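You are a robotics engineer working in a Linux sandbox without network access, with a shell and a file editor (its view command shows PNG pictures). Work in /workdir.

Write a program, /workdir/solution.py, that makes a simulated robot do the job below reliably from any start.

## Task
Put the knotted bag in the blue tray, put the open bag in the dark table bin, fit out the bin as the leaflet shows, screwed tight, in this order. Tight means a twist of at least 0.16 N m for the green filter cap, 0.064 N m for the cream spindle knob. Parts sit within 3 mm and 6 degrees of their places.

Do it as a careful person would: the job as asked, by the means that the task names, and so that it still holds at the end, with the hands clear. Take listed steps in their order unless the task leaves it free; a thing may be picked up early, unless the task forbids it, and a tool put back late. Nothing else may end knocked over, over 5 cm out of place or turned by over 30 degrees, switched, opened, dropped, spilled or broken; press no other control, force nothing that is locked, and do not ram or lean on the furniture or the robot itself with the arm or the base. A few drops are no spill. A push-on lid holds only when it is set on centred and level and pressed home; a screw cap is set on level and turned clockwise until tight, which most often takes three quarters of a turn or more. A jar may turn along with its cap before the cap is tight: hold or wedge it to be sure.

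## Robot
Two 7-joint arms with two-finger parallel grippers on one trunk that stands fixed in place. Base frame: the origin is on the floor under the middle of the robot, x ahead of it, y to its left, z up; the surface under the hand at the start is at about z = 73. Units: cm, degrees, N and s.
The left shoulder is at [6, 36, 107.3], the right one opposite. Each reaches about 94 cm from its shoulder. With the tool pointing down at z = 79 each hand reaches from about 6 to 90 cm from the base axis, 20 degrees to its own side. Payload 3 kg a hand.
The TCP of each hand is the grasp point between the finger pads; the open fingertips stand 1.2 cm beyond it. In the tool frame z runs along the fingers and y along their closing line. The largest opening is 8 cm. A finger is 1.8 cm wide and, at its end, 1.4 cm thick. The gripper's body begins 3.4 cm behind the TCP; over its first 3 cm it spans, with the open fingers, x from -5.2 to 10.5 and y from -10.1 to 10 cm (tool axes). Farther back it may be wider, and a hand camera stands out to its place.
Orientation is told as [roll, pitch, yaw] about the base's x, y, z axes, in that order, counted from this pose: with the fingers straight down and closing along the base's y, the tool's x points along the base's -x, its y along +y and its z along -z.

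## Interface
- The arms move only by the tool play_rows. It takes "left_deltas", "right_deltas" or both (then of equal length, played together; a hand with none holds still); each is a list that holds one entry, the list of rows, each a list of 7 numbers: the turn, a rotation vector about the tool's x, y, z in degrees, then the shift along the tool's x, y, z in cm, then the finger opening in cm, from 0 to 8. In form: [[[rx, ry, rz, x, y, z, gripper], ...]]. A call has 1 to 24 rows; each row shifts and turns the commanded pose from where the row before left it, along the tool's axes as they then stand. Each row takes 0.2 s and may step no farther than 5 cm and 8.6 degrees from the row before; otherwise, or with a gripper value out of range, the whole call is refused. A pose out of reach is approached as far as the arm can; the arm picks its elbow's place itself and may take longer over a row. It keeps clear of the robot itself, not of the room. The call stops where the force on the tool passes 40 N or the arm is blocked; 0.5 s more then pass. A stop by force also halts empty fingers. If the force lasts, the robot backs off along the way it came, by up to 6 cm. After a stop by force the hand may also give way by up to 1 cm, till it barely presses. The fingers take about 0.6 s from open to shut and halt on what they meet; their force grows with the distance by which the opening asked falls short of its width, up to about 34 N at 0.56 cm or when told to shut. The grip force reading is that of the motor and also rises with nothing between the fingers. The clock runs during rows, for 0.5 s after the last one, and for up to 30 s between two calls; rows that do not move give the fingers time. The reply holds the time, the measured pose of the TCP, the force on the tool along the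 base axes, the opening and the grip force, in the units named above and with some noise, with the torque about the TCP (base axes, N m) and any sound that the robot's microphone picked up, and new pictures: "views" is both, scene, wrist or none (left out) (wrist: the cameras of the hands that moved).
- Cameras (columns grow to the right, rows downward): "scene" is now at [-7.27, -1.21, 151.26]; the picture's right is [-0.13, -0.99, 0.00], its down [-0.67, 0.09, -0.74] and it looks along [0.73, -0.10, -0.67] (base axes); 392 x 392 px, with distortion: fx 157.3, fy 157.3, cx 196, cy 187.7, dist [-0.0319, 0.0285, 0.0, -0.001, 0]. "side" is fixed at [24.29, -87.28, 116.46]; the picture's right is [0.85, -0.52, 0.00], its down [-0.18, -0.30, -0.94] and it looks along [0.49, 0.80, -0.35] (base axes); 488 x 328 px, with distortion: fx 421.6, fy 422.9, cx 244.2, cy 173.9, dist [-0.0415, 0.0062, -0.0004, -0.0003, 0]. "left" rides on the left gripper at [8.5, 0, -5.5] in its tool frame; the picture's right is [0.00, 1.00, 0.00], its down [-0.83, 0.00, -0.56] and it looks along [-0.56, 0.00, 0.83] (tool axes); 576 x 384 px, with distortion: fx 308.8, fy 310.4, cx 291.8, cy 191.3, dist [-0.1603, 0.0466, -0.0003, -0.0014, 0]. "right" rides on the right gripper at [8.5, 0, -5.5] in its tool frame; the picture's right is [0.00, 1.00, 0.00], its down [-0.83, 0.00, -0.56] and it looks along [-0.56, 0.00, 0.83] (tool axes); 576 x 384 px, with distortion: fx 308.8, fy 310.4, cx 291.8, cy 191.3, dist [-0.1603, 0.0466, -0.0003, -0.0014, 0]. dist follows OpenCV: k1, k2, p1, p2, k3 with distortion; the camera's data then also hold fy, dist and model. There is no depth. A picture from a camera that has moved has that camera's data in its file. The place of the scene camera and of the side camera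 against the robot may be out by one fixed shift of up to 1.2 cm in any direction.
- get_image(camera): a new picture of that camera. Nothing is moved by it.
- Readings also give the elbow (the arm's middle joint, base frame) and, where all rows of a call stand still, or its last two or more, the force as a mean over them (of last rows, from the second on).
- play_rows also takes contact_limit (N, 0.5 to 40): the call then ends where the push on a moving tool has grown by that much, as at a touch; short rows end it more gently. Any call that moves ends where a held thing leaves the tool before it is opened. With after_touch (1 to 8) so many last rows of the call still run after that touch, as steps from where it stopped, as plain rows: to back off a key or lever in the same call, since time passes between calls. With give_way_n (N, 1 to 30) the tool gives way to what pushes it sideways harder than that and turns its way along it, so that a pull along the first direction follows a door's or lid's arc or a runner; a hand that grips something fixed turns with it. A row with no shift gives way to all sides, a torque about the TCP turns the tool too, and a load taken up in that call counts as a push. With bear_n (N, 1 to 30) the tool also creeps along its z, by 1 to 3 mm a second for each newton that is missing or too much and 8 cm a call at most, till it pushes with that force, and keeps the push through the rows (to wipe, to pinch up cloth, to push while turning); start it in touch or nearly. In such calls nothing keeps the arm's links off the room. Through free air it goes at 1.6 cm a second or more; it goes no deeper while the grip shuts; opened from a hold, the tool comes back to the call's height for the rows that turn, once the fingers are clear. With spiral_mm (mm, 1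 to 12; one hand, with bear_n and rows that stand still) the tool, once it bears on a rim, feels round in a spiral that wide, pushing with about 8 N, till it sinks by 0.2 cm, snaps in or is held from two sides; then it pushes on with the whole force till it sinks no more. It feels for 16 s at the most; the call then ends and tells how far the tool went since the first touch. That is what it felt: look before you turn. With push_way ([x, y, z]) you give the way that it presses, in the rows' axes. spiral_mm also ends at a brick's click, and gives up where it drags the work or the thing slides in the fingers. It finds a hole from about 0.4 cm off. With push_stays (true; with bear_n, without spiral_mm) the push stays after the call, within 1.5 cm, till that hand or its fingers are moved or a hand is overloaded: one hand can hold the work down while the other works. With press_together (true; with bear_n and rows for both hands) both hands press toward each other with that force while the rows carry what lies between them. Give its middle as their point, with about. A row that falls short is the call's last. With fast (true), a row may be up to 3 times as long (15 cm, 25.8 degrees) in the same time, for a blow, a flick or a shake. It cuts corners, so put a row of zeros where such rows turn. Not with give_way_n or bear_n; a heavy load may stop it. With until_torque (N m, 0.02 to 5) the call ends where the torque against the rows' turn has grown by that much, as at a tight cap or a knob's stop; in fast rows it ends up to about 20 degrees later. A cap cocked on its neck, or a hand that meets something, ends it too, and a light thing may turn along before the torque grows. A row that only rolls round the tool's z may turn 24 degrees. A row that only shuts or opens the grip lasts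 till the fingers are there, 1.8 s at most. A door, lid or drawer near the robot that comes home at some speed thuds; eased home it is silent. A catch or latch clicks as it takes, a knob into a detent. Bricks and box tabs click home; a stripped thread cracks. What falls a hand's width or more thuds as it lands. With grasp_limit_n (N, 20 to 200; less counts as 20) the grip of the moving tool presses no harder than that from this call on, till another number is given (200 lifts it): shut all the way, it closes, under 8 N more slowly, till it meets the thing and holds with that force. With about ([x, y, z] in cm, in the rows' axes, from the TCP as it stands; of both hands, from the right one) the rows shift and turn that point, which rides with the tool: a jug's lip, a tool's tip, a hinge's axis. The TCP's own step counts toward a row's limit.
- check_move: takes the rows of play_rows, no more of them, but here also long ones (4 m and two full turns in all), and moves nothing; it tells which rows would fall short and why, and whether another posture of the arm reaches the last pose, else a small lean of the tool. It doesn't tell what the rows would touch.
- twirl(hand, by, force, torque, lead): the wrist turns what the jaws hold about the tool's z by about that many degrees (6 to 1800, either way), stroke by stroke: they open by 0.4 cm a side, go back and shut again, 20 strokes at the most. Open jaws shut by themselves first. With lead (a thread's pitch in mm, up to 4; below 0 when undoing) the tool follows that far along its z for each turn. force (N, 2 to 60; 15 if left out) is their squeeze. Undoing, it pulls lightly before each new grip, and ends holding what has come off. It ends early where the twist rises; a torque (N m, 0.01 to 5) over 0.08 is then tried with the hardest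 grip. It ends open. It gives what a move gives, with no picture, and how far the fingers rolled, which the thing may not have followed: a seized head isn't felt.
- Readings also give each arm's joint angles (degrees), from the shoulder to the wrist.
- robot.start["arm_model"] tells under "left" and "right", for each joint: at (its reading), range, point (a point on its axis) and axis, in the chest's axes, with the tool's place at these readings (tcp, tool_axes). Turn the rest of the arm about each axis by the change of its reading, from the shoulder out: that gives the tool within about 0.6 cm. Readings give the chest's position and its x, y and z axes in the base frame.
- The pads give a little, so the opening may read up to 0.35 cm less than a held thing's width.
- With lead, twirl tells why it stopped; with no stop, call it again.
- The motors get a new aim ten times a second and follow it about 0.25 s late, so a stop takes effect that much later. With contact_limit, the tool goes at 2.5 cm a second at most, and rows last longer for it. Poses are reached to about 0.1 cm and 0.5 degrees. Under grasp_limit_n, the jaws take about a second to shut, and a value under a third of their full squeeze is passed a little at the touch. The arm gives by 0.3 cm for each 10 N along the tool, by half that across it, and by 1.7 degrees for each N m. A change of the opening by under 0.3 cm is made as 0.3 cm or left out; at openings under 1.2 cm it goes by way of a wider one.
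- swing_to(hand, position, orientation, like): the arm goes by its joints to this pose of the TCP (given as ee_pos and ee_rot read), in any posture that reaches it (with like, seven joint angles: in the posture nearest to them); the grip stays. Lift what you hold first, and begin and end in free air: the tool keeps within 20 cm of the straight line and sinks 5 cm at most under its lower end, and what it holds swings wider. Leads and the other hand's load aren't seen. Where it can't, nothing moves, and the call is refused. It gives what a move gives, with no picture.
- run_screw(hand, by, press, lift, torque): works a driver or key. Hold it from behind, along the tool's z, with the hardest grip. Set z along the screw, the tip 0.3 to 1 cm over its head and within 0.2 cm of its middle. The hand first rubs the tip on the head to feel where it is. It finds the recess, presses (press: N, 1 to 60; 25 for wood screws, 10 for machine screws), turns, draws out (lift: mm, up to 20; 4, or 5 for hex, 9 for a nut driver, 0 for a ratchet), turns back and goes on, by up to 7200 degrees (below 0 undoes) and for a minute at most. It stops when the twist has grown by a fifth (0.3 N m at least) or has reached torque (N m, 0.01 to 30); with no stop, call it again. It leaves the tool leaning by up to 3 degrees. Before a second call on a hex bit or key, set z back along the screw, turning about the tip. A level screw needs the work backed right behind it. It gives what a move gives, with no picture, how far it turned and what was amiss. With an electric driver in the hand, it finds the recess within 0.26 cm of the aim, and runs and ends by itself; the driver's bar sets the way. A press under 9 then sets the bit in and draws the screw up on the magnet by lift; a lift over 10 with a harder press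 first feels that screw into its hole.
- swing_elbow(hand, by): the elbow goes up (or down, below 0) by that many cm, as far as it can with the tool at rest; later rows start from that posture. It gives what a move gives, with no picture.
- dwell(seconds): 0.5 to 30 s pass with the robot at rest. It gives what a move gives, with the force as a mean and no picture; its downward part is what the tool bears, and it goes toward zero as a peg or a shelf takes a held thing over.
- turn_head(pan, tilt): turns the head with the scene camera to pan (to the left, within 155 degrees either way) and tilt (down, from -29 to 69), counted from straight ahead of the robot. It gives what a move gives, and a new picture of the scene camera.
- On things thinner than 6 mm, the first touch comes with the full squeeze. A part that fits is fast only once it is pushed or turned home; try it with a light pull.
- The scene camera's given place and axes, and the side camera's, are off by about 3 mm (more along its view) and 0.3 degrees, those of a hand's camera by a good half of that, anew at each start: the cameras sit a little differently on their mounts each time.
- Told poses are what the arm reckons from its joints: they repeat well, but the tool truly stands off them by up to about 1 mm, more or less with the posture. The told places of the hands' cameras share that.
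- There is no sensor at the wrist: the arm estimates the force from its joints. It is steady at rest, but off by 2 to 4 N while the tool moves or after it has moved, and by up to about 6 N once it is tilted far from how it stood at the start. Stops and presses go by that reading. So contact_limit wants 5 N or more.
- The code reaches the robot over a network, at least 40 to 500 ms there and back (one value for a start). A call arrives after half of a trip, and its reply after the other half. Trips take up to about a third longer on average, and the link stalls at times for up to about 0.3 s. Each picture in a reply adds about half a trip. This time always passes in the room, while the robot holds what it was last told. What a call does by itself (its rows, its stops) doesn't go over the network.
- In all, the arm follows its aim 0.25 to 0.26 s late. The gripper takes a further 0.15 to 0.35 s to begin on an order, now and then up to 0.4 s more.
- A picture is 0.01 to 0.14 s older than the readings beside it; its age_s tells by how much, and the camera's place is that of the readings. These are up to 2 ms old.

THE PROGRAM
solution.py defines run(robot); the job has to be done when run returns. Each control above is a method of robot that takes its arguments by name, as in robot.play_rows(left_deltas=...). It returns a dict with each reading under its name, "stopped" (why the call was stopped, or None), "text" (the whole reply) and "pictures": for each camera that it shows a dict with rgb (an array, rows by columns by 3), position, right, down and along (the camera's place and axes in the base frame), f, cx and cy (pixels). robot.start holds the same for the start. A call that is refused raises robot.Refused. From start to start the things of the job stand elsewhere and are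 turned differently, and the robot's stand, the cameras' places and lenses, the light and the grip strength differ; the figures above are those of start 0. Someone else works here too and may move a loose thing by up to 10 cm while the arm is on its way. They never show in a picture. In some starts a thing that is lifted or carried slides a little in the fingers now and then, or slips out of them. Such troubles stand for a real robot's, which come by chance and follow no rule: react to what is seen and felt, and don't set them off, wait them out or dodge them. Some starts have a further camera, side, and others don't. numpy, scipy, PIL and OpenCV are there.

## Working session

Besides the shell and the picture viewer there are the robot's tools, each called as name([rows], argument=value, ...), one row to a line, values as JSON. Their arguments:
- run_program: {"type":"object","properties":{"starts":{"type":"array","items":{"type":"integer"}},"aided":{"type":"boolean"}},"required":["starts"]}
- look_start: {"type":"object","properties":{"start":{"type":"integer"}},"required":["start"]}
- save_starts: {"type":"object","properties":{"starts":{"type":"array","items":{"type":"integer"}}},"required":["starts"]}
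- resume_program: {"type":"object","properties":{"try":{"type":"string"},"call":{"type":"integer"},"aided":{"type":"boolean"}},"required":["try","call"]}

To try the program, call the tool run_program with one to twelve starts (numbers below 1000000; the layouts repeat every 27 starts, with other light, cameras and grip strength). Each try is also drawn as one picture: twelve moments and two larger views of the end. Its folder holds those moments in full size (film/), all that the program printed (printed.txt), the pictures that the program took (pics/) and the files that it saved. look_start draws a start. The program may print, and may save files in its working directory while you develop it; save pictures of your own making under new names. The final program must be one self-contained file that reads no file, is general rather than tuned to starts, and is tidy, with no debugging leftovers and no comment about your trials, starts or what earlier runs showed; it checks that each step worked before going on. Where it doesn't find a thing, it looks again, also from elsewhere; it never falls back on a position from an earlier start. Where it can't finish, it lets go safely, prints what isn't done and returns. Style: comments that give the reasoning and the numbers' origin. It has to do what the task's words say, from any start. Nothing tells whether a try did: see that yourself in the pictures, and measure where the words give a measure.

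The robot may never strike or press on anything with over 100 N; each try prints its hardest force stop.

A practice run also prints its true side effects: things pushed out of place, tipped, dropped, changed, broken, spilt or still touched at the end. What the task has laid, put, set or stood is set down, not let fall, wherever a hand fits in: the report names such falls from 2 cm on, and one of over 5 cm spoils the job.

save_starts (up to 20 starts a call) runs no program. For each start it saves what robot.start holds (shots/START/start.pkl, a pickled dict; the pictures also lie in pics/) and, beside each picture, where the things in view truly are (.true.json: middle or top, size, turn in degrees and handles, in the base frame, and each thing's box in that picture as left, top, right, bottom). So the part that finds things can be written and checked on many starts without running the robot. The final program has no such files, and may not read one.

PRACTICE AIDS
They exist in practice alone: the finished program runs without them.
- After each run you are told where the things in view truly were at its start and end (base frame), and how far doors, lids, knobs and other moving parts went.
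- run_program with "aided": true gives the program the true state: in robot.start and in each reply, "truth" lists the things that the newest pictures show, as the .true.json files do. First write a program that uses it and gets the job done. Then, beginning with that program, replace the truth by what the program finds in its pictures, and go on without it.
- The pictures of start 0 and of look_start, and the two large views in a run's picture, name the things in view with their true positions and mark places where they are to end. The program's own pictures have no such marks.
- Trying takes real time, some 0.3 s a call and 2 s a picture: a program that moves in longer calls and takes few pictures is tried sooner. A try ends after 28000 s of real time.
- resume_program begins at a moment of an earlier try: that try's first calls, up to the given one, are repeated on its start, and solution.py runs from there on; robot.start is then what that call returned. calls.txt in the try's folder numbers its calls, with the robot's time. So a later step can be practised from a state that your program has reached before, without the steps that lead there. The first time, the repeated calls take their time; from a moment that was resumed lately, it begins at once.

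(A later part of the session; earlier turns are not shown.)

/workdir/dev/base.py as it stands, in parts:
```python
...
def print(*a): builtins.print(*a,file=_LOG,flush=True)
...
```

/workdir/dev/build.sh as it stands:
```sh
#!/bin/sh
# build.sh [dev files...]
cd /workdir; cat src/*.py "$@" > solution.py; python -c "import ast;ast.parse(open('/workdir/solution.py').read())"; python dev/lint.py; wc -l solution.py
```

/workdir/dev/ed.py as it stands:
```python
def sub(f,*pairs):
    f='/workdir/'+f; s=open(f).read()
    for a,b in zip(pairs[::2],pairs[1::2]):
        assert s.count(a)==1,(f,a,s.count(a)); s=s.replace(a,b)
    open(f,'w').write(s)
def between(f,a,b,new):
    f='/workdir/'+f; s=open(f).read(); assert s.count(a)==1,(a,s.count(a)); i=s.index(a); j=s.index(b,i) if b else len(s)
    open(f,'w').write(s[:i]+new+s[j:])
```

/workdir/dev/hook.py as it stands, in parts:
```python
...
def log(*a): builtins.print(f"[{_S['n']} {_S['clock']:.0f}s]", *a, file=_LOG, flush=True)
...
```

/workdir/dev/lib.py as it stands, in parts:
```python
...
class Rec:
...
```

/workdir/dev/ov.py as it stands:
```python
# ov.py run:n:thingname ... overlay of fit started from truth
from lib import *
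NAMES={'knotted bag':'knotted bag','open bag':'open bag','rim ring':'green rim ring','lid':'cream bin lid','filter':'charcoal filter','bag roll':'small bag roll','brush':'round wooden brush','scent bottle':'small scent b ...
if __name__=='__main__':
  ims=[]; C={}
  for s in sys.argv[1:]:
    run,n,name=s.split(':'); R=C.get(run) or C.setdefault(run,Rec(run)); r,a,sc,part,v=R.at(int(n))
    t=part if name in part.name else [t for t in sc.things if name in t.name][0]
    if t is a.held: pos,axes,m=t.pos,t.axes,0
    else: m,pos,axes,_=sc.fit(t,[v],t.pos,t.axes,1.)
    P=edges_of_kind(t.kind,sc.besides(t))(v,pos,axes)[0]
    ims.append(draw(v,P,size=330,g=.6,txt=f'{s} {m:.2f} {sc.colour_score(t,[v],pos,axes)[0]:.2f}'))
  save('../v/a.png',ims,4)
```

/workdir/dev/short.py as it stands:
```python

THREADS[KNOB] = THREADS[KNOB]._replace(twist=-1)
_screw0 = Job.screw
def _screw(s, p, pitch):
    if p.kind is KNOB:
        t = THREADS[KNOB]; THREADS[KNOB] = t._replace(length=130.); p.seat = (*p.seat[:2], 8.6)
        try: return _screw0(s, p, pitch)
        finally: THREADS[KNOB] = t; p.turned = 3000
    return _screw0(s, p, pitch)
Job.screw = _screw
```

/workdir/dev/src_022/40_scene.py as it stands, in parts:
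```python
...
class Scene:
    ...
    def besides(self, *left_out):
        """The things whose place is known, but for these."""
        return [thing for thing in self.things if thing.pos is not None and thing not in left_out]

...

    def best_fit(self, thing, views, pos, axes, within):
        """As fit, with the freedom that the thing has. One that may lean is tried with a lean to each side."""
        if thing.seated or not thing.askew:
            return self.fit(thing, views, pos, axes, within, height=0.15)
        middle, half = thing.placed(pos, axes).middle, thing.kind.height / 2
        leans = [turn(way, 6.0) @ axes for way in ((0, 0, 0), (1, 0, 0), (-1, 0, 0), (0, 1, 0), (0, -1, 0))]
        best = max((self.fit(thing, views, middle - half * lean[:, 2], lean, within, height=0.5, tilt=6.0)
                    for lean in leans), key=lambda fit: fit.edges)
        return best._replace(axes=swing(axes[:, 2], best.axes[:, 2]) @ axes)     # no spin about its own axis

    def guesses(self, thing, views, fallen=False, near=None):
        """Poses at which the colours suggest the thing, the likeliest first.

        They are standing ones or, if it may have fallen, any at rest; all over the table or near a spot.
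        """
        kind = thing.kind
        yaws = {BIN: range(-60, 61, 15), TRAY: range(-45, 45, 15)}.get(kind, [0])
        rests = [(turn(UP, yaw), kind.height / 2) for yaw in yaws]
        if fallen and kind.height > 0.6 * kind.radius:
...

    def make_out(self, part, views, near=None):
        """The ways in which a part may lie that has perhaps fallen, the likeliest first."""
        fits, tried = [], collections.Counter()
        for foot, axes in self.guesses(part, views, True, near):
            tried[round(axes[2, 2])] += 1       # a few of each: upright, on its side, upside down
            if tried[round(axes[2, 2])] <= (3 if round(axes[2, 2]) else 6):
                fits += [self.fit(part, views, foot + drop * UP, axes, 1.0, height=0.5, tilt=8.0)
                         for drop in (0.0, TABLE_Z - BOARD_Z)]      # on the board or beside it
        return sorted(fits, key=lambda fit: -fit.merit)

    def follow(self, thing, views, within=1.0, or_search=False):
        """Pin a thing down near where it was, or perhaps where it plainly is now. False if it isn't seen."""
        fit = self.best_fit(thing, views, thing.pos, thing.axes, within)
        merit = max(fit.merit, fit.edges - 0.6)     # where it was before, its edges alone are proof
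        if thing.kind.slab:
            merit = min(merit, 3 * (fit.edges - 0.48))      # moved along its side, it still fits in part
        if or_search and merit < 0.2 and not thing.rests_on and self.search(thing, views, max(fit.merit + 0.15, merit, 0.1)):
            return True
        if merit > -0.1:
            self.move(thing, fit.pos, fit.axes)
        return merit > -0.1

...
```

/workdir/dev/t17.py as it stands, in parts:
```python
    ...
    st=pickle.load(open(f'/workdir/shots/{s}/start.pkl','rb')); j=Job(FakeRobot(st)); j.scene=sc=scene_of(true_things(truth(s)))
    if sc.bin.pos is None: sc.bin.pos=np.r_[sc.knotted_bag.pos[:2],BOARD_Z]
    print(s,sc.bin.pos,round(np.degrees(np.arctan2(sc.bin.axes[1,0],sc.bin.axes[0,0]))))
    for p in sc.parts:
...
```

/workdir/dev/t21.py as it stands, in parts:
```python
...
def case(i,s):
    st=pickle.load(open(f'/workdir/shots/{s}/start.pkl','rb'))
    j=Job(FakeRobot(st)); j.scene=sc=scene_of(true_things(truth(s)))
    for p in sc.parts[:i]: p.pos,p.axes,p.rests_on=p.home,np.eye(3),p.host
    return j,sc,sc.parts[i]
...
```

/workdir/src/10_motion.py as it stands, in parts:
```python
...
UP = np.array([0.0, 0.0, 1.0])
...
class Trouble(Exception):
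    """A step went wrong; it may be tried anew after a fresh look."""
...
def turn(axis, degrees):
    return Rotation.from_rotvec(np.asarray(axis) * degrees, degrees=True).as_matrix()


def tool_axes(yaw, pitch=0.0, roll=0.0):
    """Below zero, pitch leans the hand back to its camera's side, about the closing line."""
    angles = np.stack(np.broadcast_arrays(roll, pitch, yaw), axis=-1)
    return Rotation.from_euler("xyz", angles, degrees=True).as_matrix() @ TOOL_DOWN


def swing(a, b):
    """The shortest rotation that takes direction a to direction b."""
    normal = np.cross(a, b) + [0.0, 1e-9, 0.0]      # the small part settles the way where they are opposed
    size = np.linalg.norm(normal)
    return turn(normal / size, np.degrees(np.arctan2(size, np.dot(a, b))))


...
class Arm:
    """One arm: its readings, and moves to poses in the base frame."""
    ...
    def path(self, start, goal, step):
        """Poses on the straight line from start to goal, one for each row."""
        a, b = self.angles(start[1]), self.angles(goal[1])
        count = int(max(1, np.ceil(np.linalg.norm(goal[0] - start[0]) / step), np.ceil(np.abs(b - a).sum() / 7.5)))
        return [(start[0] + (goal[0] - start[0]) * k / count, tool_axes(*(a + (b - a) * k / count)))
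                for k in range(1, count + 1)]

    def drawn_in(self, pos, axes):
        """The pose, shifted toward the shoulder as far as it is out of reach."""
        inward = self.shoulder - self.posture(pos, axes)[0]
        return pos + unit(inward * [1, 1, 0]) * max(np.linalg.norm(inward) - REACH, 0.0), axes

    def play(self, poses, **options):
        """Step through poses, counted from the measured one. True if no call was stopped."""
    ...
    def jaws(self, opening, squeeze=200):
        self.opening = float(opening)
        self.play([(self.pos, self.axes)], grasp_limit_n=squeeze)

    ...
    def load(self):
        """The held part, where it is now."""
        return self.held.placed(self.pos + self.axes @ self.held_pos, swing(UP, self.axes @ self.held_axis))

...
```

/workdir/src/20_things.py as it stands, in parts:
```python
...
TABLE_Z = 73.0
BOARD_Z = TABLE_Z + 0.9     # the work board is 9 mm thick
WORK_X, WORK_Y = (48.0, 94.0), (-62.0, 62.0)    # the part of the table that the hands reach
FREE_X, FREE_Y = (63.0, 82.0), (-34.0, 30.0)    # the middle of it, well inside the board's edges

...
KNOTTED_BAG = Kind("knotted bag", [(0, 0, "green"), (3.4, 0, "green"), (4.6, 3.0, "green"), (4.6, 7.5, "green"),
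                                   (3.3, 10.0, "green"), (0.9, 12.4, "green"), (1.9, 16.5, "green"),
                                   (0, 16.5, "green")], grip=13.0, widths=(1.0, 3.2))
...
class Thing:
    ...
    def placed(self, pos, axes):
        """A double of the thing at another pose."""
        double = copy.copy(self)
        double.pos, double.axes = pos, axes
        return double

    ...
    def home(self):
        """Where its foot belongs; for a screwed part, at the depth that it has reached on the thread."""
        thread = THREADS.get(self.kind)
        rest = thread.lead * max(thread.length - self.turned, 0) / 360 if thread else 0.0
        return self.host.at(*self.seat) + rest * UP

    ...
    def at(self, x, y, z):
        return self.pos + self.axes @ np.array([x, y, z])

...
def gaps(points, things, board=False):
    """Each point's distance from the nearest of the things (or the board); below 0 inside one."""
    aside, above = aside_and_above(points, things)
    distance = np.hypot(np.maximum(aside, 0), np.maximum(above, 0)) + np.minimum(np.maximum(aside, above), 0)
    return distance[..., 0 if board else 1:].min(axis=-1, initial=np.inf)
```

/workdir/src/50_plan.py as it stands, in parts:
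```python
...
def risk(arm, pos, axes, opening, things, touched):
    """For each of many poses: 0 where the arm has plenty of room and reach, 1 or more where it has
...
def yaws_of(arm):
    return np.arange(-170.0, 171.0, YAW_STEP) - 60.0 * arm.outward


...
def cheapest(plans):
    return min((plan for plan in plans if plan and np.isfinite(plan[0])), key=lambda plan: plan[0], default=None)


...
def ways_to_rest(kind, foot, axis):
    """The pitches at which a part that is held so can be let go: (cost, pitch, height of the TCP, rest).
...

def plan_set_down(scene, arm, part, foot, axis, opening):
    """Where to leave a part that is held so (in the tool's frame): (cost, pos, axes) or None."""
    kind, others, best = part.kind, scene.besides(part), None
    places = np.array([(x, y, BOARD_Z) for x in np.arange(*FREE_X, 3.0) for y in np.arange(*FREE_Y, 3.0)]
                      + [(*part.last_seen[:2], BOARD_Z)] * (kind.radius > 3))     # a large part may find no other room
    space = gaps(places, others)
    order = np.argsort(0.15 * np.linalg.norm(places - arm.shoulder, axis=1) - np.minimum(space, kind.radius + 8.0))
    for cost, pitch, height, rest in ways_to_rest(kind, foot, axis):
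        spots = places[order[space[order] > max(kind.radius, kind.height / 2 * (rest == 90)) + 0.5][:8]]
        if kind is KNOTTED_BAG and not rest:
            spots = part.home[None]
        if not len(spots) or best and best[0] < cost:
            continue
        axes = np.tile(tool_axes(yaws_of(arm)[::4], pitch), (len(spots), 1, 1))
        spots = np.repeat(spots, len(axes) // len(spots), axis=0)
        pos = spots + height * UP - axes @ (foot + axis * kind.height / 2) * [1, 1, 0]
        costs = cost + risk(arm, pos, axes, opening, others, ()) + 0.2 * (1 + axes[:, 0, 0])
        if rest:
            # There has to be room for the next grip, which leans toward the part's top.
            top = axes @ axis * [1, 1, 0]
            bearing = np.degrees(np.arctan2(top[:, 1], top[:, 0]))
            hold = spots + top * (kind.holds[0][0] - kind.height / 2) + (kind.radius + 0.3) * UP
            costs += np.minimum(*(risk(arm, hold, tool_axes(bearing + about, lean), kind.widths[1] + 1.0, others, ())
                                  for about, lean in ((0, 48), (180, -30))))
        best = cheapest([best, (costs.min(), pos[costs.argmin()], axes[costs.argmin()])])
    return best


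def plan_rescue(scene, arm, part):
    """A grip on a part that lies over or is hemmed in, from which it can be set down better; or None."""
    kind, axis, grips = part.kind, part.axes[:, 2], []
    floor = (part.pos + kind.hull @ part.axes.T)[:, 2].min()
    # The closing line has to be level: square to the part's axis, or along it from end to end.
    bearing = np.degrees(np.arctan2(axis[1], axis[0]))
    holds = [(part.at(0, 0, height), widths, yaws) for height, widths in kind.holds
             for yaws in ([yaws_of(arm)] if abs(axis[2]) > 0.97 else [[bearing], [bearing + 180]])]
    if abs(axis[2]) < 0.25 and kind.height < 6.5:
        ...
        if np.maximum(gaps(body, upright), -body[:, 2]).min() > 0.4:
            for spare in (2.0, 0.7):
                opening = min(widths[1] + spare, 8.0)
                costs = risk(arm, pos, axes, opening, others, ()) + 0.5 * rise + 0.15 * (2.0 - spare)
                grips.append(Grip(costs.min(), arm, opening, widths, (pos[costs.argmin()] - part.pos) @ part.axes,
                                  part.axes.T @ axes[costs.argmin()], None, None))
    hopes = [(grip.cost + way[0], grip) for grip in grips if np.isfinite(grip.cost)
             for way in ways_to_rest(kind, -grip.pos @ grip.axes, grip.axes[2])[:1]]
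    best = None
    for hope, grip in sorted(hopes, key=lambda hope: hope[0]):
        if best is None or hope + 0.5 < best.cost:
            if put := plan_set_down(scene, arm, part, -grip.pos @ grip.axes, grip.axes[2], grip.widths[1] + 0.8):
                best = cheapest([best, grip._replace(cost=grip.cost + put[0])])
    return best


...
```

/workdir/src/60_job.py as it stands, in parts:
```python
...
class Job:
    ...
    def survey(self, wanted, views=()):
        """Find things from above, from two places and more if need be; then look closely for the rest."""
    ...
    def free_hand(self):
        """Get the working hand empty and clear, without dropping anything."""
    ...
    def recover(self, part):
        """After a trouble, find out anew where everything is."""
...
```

```bash
cd /workdir/dev; python - <<'E'
exec(open('/workdir/dev/ed.py').read())
sub('dev/t21.py',"    for p in sc.parts[:i]: p.pos","    if sc.bin.pos is None: sc.bin.pos=np.r_[sc.knotted_bag.pos[:2],BOARD_Z]\n    for p in sc.parts[:i]: p.pos")
E
(python t21.py "(4,6,10)" 20 > /tmp/a.txt 2>&1 &) ; python t21.py "(5,8,11)" 20; sleep 20; cat /tmp/a.txt
```

```text
22 filter cap 90 [-12.5 -29.5   2.5] x61 b15  | r 2.2 h1.8 [195 -10]>[ 63 -28 77][190 56] ok
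17 filter cap 180 [ -4.1 -27.8   1.3] x69 b-127  | r 5.9 h1.1 [ 35 -30]>[ 63 -34 76][110 56] | r 1.2 h1.8 [110 -30]>[ 63 -34 76][110 48] ok
22 filter cap 180 [ -6.2 -32.7   1.3] x67 b-61  | r 9.8 h1.2 [135 20]>[ 81 -22 76][-90 16] | r 9.1 h1.5 [85 0]>[ 81 -22 75][-10  0] | r 9.1 h1.5 [85 0]>[ 81 -22 75][-10  0] | r 9.1 h1.5 [85 0]>[ 81 -22 75][-10  0] | r 9.1 h1.5 [85 0]>[ 81 -22 75][-10  0] LOOP
23 filter cap 180 [-11.4 -24.2   1.3] x62 b-8  | r 9.3 h1.2 [-100  20]>[ 63 -25 75][-70 20] | r 9.4 h1.2 [-65 20]>[ 63 -25 75][-70 20] | r 9.4 h1.2 [-65 20]>[ 63 -25 75][-70 20] | r 9.4 h1.2 [-65 20]>[ 63 -25 75][-70 20] | r 9.4 h1.2 [-65 20]>[ 63 -25 75][-70 20] LOOP
== filter cap 18 of 20 7.0s 29
21 spindle knob 180 [ -8.7 -28.4   1. ] x64 b41  | r 7.3 h0.3 [220 48]>[ 63 -25 76][ 50 -36] | r 1.2 h1.0 [50 40]>[ 66 -25 75][ 10 -24] ok
0 spindle knob 0 [  8.8 -23.1   1. ] x82 b0  ok
15 spindle knob 180 [ 9.8 -7.5  1. ] x83 b14  NONE
16 spindle knob 90 [ 15.  -12.    1.4] x88 b-99  NONE
25 spindle knob 90 [ 9.2 -7.3  1.4] x82 b6  NONE
4 spindle knob 180 [  0.2 -17.1   2.5] x73 b-59  NONE
== spindle knob 16 of 20 2.3s 21
15 scent bottle 90 [ 11.1 -40.3   1.6] x84 b-139  | r 0.3 h8.8 [221 40]>[ 63 -34 83][ 10 -48] ok
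19 scent bottle 90 [  9.3 -44.3   1.6] x82 b-176  | r 0.5 h8.8 [ 4 -30]>[ 63 -25 83][-30 60] ok
== scent bottle 20 of 20 2.8s 21
22 filter 0 [-15.7 -54.1   1.1] x57 b0  ok
22 filter 0 [-14.3 -40.6   1.1] x59 b0  ok
13 filter 90 [-8.9 -3.2  1.5] x64 b-59  NONE
== filter 19 of 20 1.5s 5
20 bag roll 90 [ -9.7 -21.3   1.8] x63 b171  | r 0.4 h5.3 [171 40]>[ 63 -22 79][-10 -48] ok
11 bag roll 90 [-11.7 -14.7   1.8] x66 b-37  | r 0.5 h0.9 [143 40]>[ 63 -31 79][ 10 -48] ok
== bag roll 20 of 20 1.7s 16
16 brush 90 [-11.  -43.2   2. ] x62 b-113  | r 0.3 h6.4 [-113  40]>[ 63 -28 80][-10 -48] ok
17 brush 90 [-13.7 -53.6   2. ] x59 b154  | r 0.4 h6.4 [154 48]>[ 63 -34 80][ 30 -40] ok
== brush 20 of 20 2.1s 18
pos + self.axes @ np.array([x, y, z])
           ~~~~~~~~~^~~~~~~~~~~~~~~~~~~~~~~~~~~~~~~~~
TypeError: unsupported operand type(s) for +: 'NoneType' and 'float'
```

```bash
cd /workdir/dev; python - <<'E'
exec(open('/workdir/dev/ed.py').read())
sub('src/50_plan.py',"+ 0.5][:8]]","+ 0.5][:48:2]]")
E
(python t21.py "(0,1,2,3)" 10 > /tmp/a.txt 2>&1 &) ; python t21.py "(5,)" 30; sleep 5; cat /tmp/a.txt
```

```text
22 filter cap 90 [-12.5 -29.5   2.5] x61 b15  | r 2.0 h1.8 [195 -10]>[63 17 77][190 52] ok
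17 filter cap 180 [ -4.1 -27.8   1.3] x69 b-127  | r 6.1 h1.1 [ 35 -30]>[ 63 -31 76][150 56] | r 1.1 h1.8 [-30 48]>[ 63 -28 76][ 50 -32] ok
22 filter cap 180 [ -6.2 -32.7   1.3] x67 b-61  | r 9.7 h1.2 [135 20]>[ 81 -19 76][-90 16] | r 9.4 h1.5 [85 0]>[ 81 -19 75][-10  0] | r 9.4 h1.5 [85 0]>[ 81 -19 75][-10  0] | r 9.4 h1.5 [85 0]>[ 81 -19 75][-10  0] | r 9.4 h1.5 [85 0]>[ 81 -19 75][-10  0] LOOP
23 filter cap 180 [-11.4 -24.2   1.3] x62 b-8  | r 9.4 h1.2 [-100  20]>[ 63 -28 76][-50 16] | r 9.2 h1.5 [120  0]>[63 11 75][-50  0] | l 9.3 h1.5 [-60  0]>[81 17 75][30 0] | l 9.3 h1.3 [ 25 -10]>[81 17 75][30 -8] | l 9.3 h1.3 [ 25 -10]>[81 17 75][30 -8] LOOP
8 filter cap 180 [-16.4 -27.4   1.3] x57 b-15  | r 9.5 h1.1 [ 50 -30]>[63 14 76][-10 -28] | l 9.4 h1.5 [-45  0]>[81 26 75][30 0] | l 9.4 h1.5 [-180  0]>[81 23 75][30 0] | l 9.4 h1.5 [-165  0]>[63 20 75][50 0] | l 9.5 h1.5 [80 0]>[81 23 75][-70  0] LOOP
22 filter cap 180 [ -4.8 -29.7   1.3] x68 b-89  | r 9.9 h1.5 [160  0]>[63 17 75][90 0] | l 9.3 h1.5 [-65  0]>[81 23 75][30 0] | l 9.4 h1.5 [-165  0]>[63 20 75][50 0] | l 9.5 h1.5 [80 0]>[81 23 75][-70  0] | l 9.4 h1.5 [-165  0]>[63 20 75][50 0] LOOP
4 filter cap 180 [-10.8 -32.5   1.3] x62 b-36  | r 9.3 h1.5 [-15  0]>[ 63 -34 75][-10  4] | r 9.3 h1.5 [-10  0]>[ 63 -34 75][-10  4] | r 9.3 h1.5 [-10  0]>[ 63 -34 75][-10  4] | r 9.3 h1.5 [-10  0]>[ 63 -34 75][-10  4] | r 9.3 h1.5 [-10  0]>[ 63 -34 75][-10  4] LOOP
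== filter cap 25 of 30 14.7s 51
22 knotted bag 0 [ 1.8 11.4  8.2] x75 b0  ok
2 knotted bag 90 [-17.2  -1.    4.6] x56 b97  | l 4.7 h14.0 [-83  0]>[50 6 78][10 0] | l 0.3 h14.0 [-170  40]>[66 37 88][-30 -48] ok
21 knotted bag 90 [-14.9   3.8   4.6] x58 b22  NONE
17 knotted bag 90 [-12.6  -4.7   4.6] x61 b115  NONE
0 knotted bag 90 [ 2.5 18.1  4.6] x76 b-105  NONE
10 knotted bag 90 [-16.7  13.7   4.6] x56 b78  NONE
4 knotted bag 90 [ 5.8 -9.2  6.2] x79 b176  NONE
24 knotted bag 90 [-13.5   6.2   4.6] x60 b-58  NONE
== knotted bag 4 of 10 0.8s 2
5 open bag 90 [-9.1 12.8  5. ] x69 b86  NONE
2 open bag 90 [-0.8 16.   5. ] x72 b80  NONE
16 open bag 90 [-15.1  12.2   5. ] x58 b66  NONE
9 open bag 90 [-4.6 16.9  5. ] x74 b16  NONE
1 open bag 90 [-0.2 16.2  5. ] x73 b-27  NONE
6 open bag 90 [-1.6 14.6  5. ] x71 b-108  NONE
11 open bag 90 [ 1.4 16.9  5. ] x79 b-79  NONE
== open bag 3 of 10 0.5s 1
23 rim ring 0 [ 7.2 38.1  1.1] x80 b0  ok
0 rim ring 0 [12.7 30.9  1.1] x86 b0  ok
== rim ring 10 of 10 1.9s 0
2 lid 0 [11.9 15.7  1.8] x85 b0  ok
24 lid 0 [ 6.8 16.8  1.8] x80 b0  ok
1 lid 0 [14.3  5.7  1.8] x87 b0  NONE
== lid 9 of 10 1.1s 0
```

```bash
cd /workdir/dev; python - <<'E'
from t21 import *
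j,sc,p=case(5,4); k=p.kind
p.pos=np.array([63,-34,BOARD_Z+2.7]); p.axes=swing(UP,-UP); p.last_seen=p.middle
print(p.axes)
for pitch in(-30,48,40):
    ax=tool_axes(100,pitch); pos=np.array([63,-34,BOARD_Z+1.6])
    print(pitch,ways_to_rest(k,(p.pos-pos)@ax,-UP@ax), plan_set_down(sc,j.arms[1],p,(p.pos-pos)@ax,-UP@ax,6.)[0])
    print(risk(j.arms[1],np.tile(pos,(69,1)),tool_axes(yaws_of(j.arms[1]),pitch),5.9,sc.besides(p),()).round(1))
print([(t.name,t.pos.round()) for t in sc.besides(p) if not t.seated])
E
```

```text
[[-1.  0.  0.]
 [ 0.  1.  0.]
 [-0.  0. -1.]]
-30 [(np.float64(4.772), 56, np.float64(2.552852020027396), 90), (np.float64(5.414901960125258), 60, np.float64(2.989934640057524), 90), (np.float64(9.135999999999981), -28, np.float64(1.6445534591109825), 180), (np.float64(9.143999999999982), -32, np.float64(1.6445534550308343), 180), (np.float64(9.287999999999991), -24, np.float64(1.8075488936495936), 180)] 9.297399883803013
[inf inf inf inf inf inf inf inf inf inf inf inf inf inf inf inf inf inf inf inf inf inf inf inf inf inf inf inf inf inf inf inf inf inf inf inf inf inf inf inf inf inf inf inf inf inf inf inf inf
 inf inf inf inf inf inf inf inf inf inf inf inf inf inf inf inf inf inf inf inf]
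48 [(np.float64(4.812), -36, np.float64(2.5996430479485846), 90), (np.float64(5.484870666947281), -40, np.float64(3.0528645207391305), 90), (np.float64(6.5859684025273815), -44, np.float64(3.774489497701082), 90), (np.float64(9.096), 48, np.float64(1.5999999999999919), 180), (np.float64(9.247999999999998), 44, np.float64(1.7271032775672073), 180), (np.float64(9.399999999999999), 40, np.float64(1.885792283213299), 180)] 9.719355144650475
[inf inf inf inf inf inf inf inf inf inf inf inf inf inf inf inf inf inf inf inf inf inf inf inf inf inf inf inf inf inf inf inf inf inf inf inf inf inf inf inf 0.5 0.4 0.7 0.7 0.7 0.7 0.5 0.4 0.4
 0.4 inf 0.8 0.4 0.4 0.4 0.4 0.4 0.4 0.4 0.4 0.4 0.4 0.4 0.4 0.4 0.9 inf inf inf]
40 [(np.float64(6.590269674281406), -44, np.float64(3.774489497701082), 90), (np.float64(9.08), 40, np.float64(1.5999999999999919), 180), (np.float64(9.232000000000005), 36, np.float64(1.7271032773483286), 180), (np.float64(9.247999999999994), 44, np.float64(1.7271032808085205), 180)] 9.619583343891504
[inf inf inf inf inf inf inf inf inf inf inf inf inf inf inf inf inf inf inf inf inf inf inf inf inf inf inf inf inf inf inf inf inf inf inf inf inf inf inf inf 0.6 0.2 0.2 0.2 0.3 0.3 0.2 0.1 0.1
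 0.2 0.6 0.5 0.1 0.1 0.1 0.1 inf inf inf inf inf inf 0.1 0.2 0.7 inf inf inf inf]
[('bin', array([73.,  4., 74.])), ('tray', array([66., 32., 74.])), ('scent bottle', array([ 75., -36.,  74.])), ('brush', array([ 68., -40.,  74.])), ('bag roll', array([ 57., -18.,  74.])), ('bag roll', array([ 76., -28.,  74.])), ('spindle knob', array([ 72., -19.,  74.])), ('spindle knob', array([ 69., -28.,  74.]))]
```

```bash
cd /workdir/dev; python - <<'E'
exec(open('/workdir/dev/ed.py').read())
between('src/50_plan.py','def plan_set_down','def plan_rescue','''def plan_set_down(scene, arm, part, foot, axis, opening):
    """Where to leave a part that is held so (in the tool's frame): (cost, pos, axes) or None."""
    kind, others, best = part.kind, scene.besides(part), None
    places = np.array([(x, y, BOARD_Z) for x in np.arange(*FREE_X, 3.5) for y in np.arange(*FREE_Y, 3.5)]
                      + [(*part.last_seen[:2], BOARD_Z)] * (kind.radius > 3))     # a large part may find no other room
    space = gaps(places, others) - kind.radius
    order = np.argsort(0.15 * np.linalg.norm(places - arm.shoulder, axis=1) - np.minimum(space, 6.0))
    for cost, pitch, height, rest in ways_to_rest(kind, foot, axis):
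        spots = part.home[None] if kind is KNOTTED_BAG and not rest else places[order[space[order] > 0.3][:14]]
        if not len(spots) or best and best[0] < cost + 0.5:
            continue
        axes = np.tile(tool_axes(yaws_of(arm)[::4], pitch), (len(spots), 1, 1))
        spots = np.repeat(spots, len(axes) // len(spots), axis=0)
        pos = spots + height * UP - axes @ (foot + axis * kind.height / 2) * [1, 1, 0]
        costs = cost + risk(arm, pos, axes, opening, others, ()) + 0.1 * (1 + axes[:, 0, 0])
        if rest:
            top = axes @ (axis + [1e-3, 0, 0]) * [1, 1, 0]
            ends = spots + np.array([-0.5, 0.5])[:, None, None] * kind.height * top
            costs[gaps(ends, others).min(axis=0) < kind.radius] = np.inf
            # The next grip leans toward the part's top. Without room for that, it takes one move more.
            bearing = np.degrees(np.arctan2(top[:, 1], top[:, 0]))
            hold = ends[0] + kind.holds[0][0] * top + (kind.radius + 0.3) * UP
            costs += np.min([risk(arm, hold, tool_axes(bearing + about, lean), kind.widths[1] + 1.0, others, ())
                             for about, lean in ((0, 48), (180, -30))], axis=0, initial=3.0)
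        best = cheapest([best, (costs.min(), pos[costs.argmin()], axes[costs.argmin()])])
    return best


''')
sub('src/50_plan.py','''    best = None
    for hope, grip in sorted(hopes, key=lambda hope: hope[0]):
        if best is None or hope + 0.5 < best.cost:
            if put''','''    best, tried = None, []
    for hope, grip in sorted(hopes, key=lambda hope: hope[0]):
        if (best is None or hope + 0.5 < best.cost) and not any(np.allclose(grip.axes[2], old) for old in tried):
            tried.append(grip.axes[2])
            if put''')
E
(python t21.py "(0,8)" 20 1 > /tmp/a.txt 2>&1 &) ; python t21.py "(5,)" 30; sleep 5; cat /tmp/a.txt; python - <<'E'
import json,glob
for s in (12,17,5,1):
  for f in glob.glob(f'/workdir/shots/{s}/pics/*scene*.true.json'):
    d=json.load(open(f)); d=d if isinstance(d,list) else d.get('things',d)
    print(s,[t for t in d if 'board' in t['name'] or 'table' == t['name']][:2])
E
```

```text
22 filter cap 90 [-12.5 -29.5   2.5] x61 b15  | r 2.0 h1.8 [195 -10]>[63 19 77][190 56] ok
17 filter cap 180 [ -4.1 -27.8   1.3] x69 b-127  | r 5.8 h1.1 [ 35 -30]>[ 63 -34 76][110 56] | r 1.2 h1.8 [110 -30]>[ 67 -30 76][230 52] ok
== filter cap 30 of 30 3.4s 39
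12 knotted bag 90 [14.9  2.7  4.6] x88 b117  NONE
22 knotted bag 0 [11.5 -0.2  8.2] x85 b0  ok
5 knotted bag 90 [-14.1   2.9   4.6] x64 b40  NONE
17 knotted bag 90 [10.  -4.4  4.6] x83 b-125  NONE
5 knotted bag 90 [-4.6 -9.6  6.2] x73 b13  NONE
21 knotted bag 90 [12.9 -5.5  4.6] x86 b125  NONE
22 knotted bag 90 [11.5  2.1  4.6] x85 b89  NONE
16 knotted bag 90 [ 2.  14.7  4.6] x75 b-98  NONE
8 knotted bag 90 [-14.4  -7.1   4.6] x59 b-114  NONE
4 knotted bag 90 [10.  -4.4  4.6] x83 b106  NONE
== knotted bag 11 of 20 0.9s 4
1 spindle knob 0 [  6. -29.   1.] x79 b0  ok
16 spindle knob 0 [  9.1 -14.9   1. ] x82 b0  NONE
13 spindle knob 90 [  1. -13.   3.] x74 b-150  NONE
6 spindle knob 0 [  0.7 -17.7   2.5] x74 b0  NONE
21 spindle knob 90 [ -0.3 -12.2   3. ] x73 b-12  NONE
== spindle knob 16 of 20 1.8s 19
12 [{'name': 'beige work board', 'centre': [74.1, -1.5, 73.4], 'size': [81.0, 37.0, 0.9], 'yaw': -90.0, 'tilt': 0, 'foot_top_z': [73.0, 73.9], 'box': [129, 162, 286, 211]}]
17 []
5 [{'name': 'beige work board', 'centre': [79.1, 3.5, 73.4], 'size': [81.0, 37.0, 0.9], 'yaw': -90.0, 'tilt': 0, 'foot_top_z': [73.0, 73.9], 'box': [110, 164, 265, 209]}]
1 [{'name': 'beige work board', 'centre': [74.1, 3.5, 73.4], 'size': [81.0, 37.0, 0.9], 'yaw': -90.0, 'tilt': 0, 'foot_top_z': [73.0, 73.9], 'box': [113, 173, 282, 227]}]
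```

```bash
cd /workdir/dev; python - <<'E'
exec(open('/workdir/dev/ed.py').read())
sub('src/20_things.py','FREE_X, FREE_Y = (63.0, 82.0), (-34.0, 30.0)    # the middle of it, well inside the board\'s edges',
'FREE_X, FREE_Y = (-12.5, 12.5), (-40.0, 31.0)   # the board as counted from the bin, less 5 cm at its edges')
sub('src/50_plan.py','''    places = np.array([(x, y, BOARD_Z) for x in np.arange(*FREE_X, 3.5) for y in np.arange(*FREE_Y, 3.5)]
                      + [(*part.last_seen[:2], BOARD_Z)] * (kind.radius > 3))     # a large part may find no other room
''','''    places = np.array([scene.bin.at(x, y, 0) for x in np.arange(*FREE_X, 3.5) for y in np.arange(*FREE_Y, 3.5)]
                      + [part.last_seen] * (kind.radius > 3))     # a large part may find no other room
    places[:, 2] = BOARD_Z
''')
between('src/40_scene.py','    def best_fit','    def guesses','''    def leaning_fit(self, thing, views, pos, axes, within):
        """As fit, for a thing that may lean on another: it is tried with a lean to each side, and raised."""
        best, half = self.fit(thing, views, pos, axes, within, height=0.5, tilt=6.0), thing.kind.height / 2
        for _ in range(3):
            start, middle = best, thing.placed(best.pos, best.axes).middle
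            for x, y, rise in ((6, 0, 0), (-6, 0, 0), (0, 6, 0), (0, -6, 0), (0, 0, 0.6), (0, 0, -0.6)):
                lean = turn((x, y, 0), 1.0) @ start.axes
                fit = self.fit(thing, views, middle + rise * UP - half * lean[:, 2], lean, within, height=0.5, tilt=6.0)
                best = max(best, fit, key=lambda fit: fit.edges)
            if best.edges < start.edges + 0.04:
                break
        return best._replace(axes=swing(axes[:, 2], best.axes[:, 2]) @ axes)     # no spin about its own axis

    def best_fit(self, thing, views, pos, axes, within):
        """As fit, with the freedom that the thing has."""
        if thing.askew and not thing.seated:
            return self.leaning_fit(thing, views, pos, axes, within)
        return self.fit(thing, views, pos, axes, within, height=0.15)

''')
between('src/40_scene.py','    def make_out','    def follow','''    def make_out(self, part, views, near=None):
        """The ways in which a part may lie that has perhaps fallen, the likeliest first."""
        fits = collections.defaultdict(list)        # a few of each: upright, on its side, upside down
        for foot, axes in self.guesses(part, views, True, near):
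            rest = round(axes[2, 2])
            if len(fits[rest]) < (6 if rest else 12):
                fits[rest] += [self.fit(part, views, foot + drop * UP, axes, 1.0, height=0.5, tilt=8.0)
                               for drop in (0.0, TABLE_Z - BOARD_Z)]      # on the board or beside it
        for alike in fits.values():
            best = max(alike, key=lambda fit: fit.merit)
            alike.append(self.leaning_fit(part, views, best.pos, best.axes, 1.0))
        return sorted(itertools.chain(*fits.values()), key=lambda fit: -fit.merit)

''')
E
cat > t22.py <<'E'
# t22.py run:n1,n2 ... replay make_out on views
from lib import *
import time
from ov import NAMES
for s in sys.argv[1:]:
    run,ns=s.split(':'); R=Rec(run); V=[R.at(int(n)) for n in ns.split(',')]; r,a,sc,p,_=V[-1]; p.pos=p.rests_on=None
    T=[t for q in V for t in q[0]['truth'] if t['name']==NAMES[p.name] and 'centre' in t]
    t=min(T,key=lambda t:np.linalg.norm(np.array(t['centre'])[:2]-a.pos[:2])-10*bool(t['tilt'])); c=np.array(t['centre']); t0=time.time()
    F=sc.make_out(p,[v[4] for v in V],c+[1,1,0] if len(V)<3 else None); seen=set(); o=''
    for f in F:
        if round(f.axes[2,2]) not in seen: seen.add(round(f.axes[2,2])); q=p.placed(f.pos,f.axes); o+=f' | {f.merit:.2f} e{f.edges:.2f} {(q.middle-c).round(1)} {q.tilt:.0f}'
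    print(s,p.name,t['tilt'],o,f'{time.time()-t0:.0f}s')
E
python t22.py 022_start9:168,170 022_start9:183,185 022_start9:152,153,156,157 022_start7:97,99 022_start7:122,124 022_start7:87,89 022_start7:79,80,83,84 022_start4:66,68 022_start4:90,92 022_start14:54,56 022_start14:58,60 022_start15:33,35 2>&1 | sed 's/  */ /g'
```

```text
022_start9:168,170 filter cap 180 | 0.67 e0.88 [-0. 0. 0.] 180 | 0.01 e0.88 [-0. 0. 0.] 0 | -0.12 e0.35 [-0.2 0. 0.2] 91 4s
022_start9:183,185 filter cap 180 | 0.62 e0.86 [-0.1 0. 0.1] 179 | -0.15 e0.46 [-0.2 -0.1 -0.3] 88 | -0.26 e0.40 [ 0.4 0.1 -0.8] 2 5s
022_start9:152,153,156,157 filter cap 180 | 0.43 e0.62 [-0.1 -0. 0.1] 180 | 0.13 e0.65 [-0.1 0.3 0.2] 11 | -0.15 e0.43 [-0.1 0.1 -0.1] 89 10s
022_start7:97,99 lid 11 | 0.38 e0.66 [-0. -0. -0.1] 12 | 0.12 e0.41 [-0.3 0.2 -1.1] 173 4s
022_start7:122,124 lid 11 | 0.45 e0.80 [-0.1 0.1 0. ] 11 | 0.25 e0.45 [-0.2 0. -0.8] 177 5s
022_start7:87,89 lid 11 | 0.36 e0.69 [-0.1 -0. -0.1] 11 | -0.21 e0.28 [ 0.7 -5. -1.4] 176 3s
022_start7:79,80,83,84 lid 11 | 0.46 e0.71 [-0.1 -0. -0. ] 11 | -0.31 e0.25 [-13.6 -34.2 -0.9] 175 8s
022_start4:66,68 rim ring 6 | 0.72 e0.76 [0. 0. 0.1] 7 | -0.01 e0.35 [-0.1 -0.4 -0.7] 174 5s
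022_start4:90,92 rim ring 6 | 0.74 e0.77 [ 0. -0. 0.2] 6 | -0.08 e0.32 [ 0.7 0.3 -1.4] 178 3s
Traceback (most recent call last):
 File "/workdir/dev/t22.py", line 6, in <module>
 run,ns=s.split(':'); R=Rec(run); V=[R.at(int(n)) for n in ns.split(',')]; r,a,sc,p,_=V[-1]; p.pos=p.rests_on=None
 ~~~~^^^^^^^^
 File "/workdir/dev/lib.py", line 46, in at
 def at(s,n): return s.get([r for r in s.rec if r['n']==n][0])
 ~~~~~~~~~~~~~~~~~~~~~~~~~~~~~~~^^^
IndexError: list index out of range
```

```bash
cd /workdir/dev; python t22.py 022_start14:53,56 022_start14:58,60 022_start15:33,35 022_start18:33,35 022_start11:33,35 022_start9:138,140 022_start9:118,121 2>&1 | sed 's/  */ /g'; cat t20.py | head -30; python t20.py 020_start3 020_start17 022_start4 2>&1 | tail -12 | cut -c1-300
```

```text
022_start14:53,56 spindle knob 87 | 0.59 e0.86 [-0. 0. 0.1] 87 | 0.07 e0.37 [-0.4 0.1 -1.2] 2 | -0.10 e0.32 [-0. -0.2 -1.3] 178 4s
022_start14:58,60 spindle knob 87 | 0.83 e0.98 [-0. 0. 0.1] 87 | 0.55 e0.64 [-0. 0.1 -0.2] 3 | 0.19 e0.54 [-0.4 0.2 -0.3] 171 4s
022_start15:33,35 brush 97 | 0.42 e0.64 [ 0.1 0.1 -0. ] 94 | -0.29 e0.26 [-1.3 0.2 2. ] 1 5s
022_start18:33,35 scent bottle 90 | 0.75 e0.88 [-0.1 -0.1 -0.2] 90 | -0.47 e0.29 [-3. 0.9 4. ] 9 5s
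022_start11:33,35 bag roll 90 | 0.67 e0.86 [-0.1 -0.1 -0. ] 90 3s
022_start9:138,140 filter cap 0 | 0.83 e0.88 [ 0. -0. -0.] 1 | 0.36 e0.57 [ 0. -0. -0.] 178 | 0.33 e0.46 [ 0.2 -0.9 1. ] 90 3s
022_start9:118,121 filter 180 | 0.77 e0.80 [-0. 0. 0.] 1 | 0.44 e0.51 [ 0.3 0. -0.5] 90 2s
# replay the survey of recorded full runs
from lib import *
from ov import NAMES
from multiprocessing import Pool
import time
def one(run):
    R=Rec(run); rs=[r for r in R.rec if r['step'] is None][2:]; views=[R.get(r)[4] for r in rs]; T=sum((r['truth'] for r in rs),[])
    j=Job(R.R); out=run[4:]; t0=time.time(); M={}
    f0=Scene.best_fit
    def bf(s,t,*a):
        r=f0(s,t,*a); M.setdefault(t,[]).append(r); return r
    Scene.best_fit=bf
    for t in j.scene.things:
        ok=j.find(t,views)
        if not ok: out+=f' {t.name[-4:]} MISSING'; continue
        c=t.at(*t.kind.slab[4],0) if t.kind.slab else t.middle
        e=min([np.linalg.norm(c[:2]-x['centre'][:2]) for x in T if x['name']==NAMES[t.name] and 'centre' in x] or [0])
        if t in M: out+=f' {t.name[-4:]} {max(f.merit for f in M[t]):.2f}'+(f'(E{e:.1f})' if e>.4 else '')+(f'(z{t.pos[2]-BOARD_Z:.1f})' if abs(t.pos[2]-BOARD_Z)>.25 else '')+(f'(t{t.tilt:.0f})' if t.tilt>1 else '')
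    Scene.best_fit=f0
    return out.replace('0.','.')+f' {time.time()-t0:.0f}s'
if __name__=='__main__': print('\n'.join(Pool(2).map(one,sys.argv[1:])))
start3 bin .36 tray .63  bag .28 lid .54 ttle .63 ring .71(t6) rush .64 roll .59 roll .57  cap .92 lter .78 knob .70 knob .47 15s
start17 bin .37 tray .51  bag .40 lid .46 ttle .75 ring .75(t6) rush .54 roll .63 roll .61  cap .86 lter .81 knob .76 knob .56 14s
start4 bin .32 tray .64  bag .26 lid .36 ttle .58 ring .71(t6) rush .37 roll .67 roll .58  cap .76 lter .59 knob .59 knob .39 13s
```

```bash
cd /workdir; cat > dev/rdrop.py <<'E'

# ======== development only: open the fingers at random to practise recovery; go on after a failed step
_move0 = Arm.move
_D = {}
def _job_run(s):
    rng = np.random.default_rng(int(abs(s.arms[0].pos @ [1e2, 1e4, 1e6])))
    parts = list(s.scene.parts)
    _D['ev'] = {parts[i]: rng.uniform(.15, .8) for i in [*rng.choice(range(4, 12), 4, replace=False), *([rng.integers(1, 4)] if rng.random() < .4 else [])]}
    log('SCENARIO', [(p.name, round(f, 2)) for p, f in _D['ev'].items()])
    s.survey(s.scene.things); bad = []
    for part in parts:
        if part.host in bad: bad.append(part); continue
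        for attempt in range(4):
            try:
                if attempt: s.recover(part)
                s.fit(part); break
            except Trouble as trouble:
                if 'left the fingers' not in str(trouble): print(f"{trouble}.")
        else:
            bad.append(part); s.scene.parts.remove(part); s.scene.parts.append(part)
            if part.pos is None: s.scene.things.remove(part)
            s.free_hand()
    return bad
def _move(a, *goals, step=3.0):
    e = a.held and _D['ev'].pop(a.held, None)
    if e:
        poses = [(a.pos, a.axes)]
        for g in goals: poses += a.path(poses[-1], g, step) + [g]
        poses = [a.drawn_in(*p) for p in poses[1:]]; k = max(1, int(e * len(poses)))
        a.play(poses[:k]); p, a.held = a.held, None; log('EVENT drop', p.name, a.pos)
        a.opening = min(8., a.width + 1.0); a.play([poses[k - 1]] + poses[k:k + 3]); a.jaws(0.)
        raise Trouble(f"the {p.name} left the fingers")
    return _move0(a, *goals, step=step)
Job.run, Arm.move = _job_run, _move
E
sh dev/build.sh dev/hook.py dev/short.py dev/rdrop.py
```

```text
1744 solution.py
```

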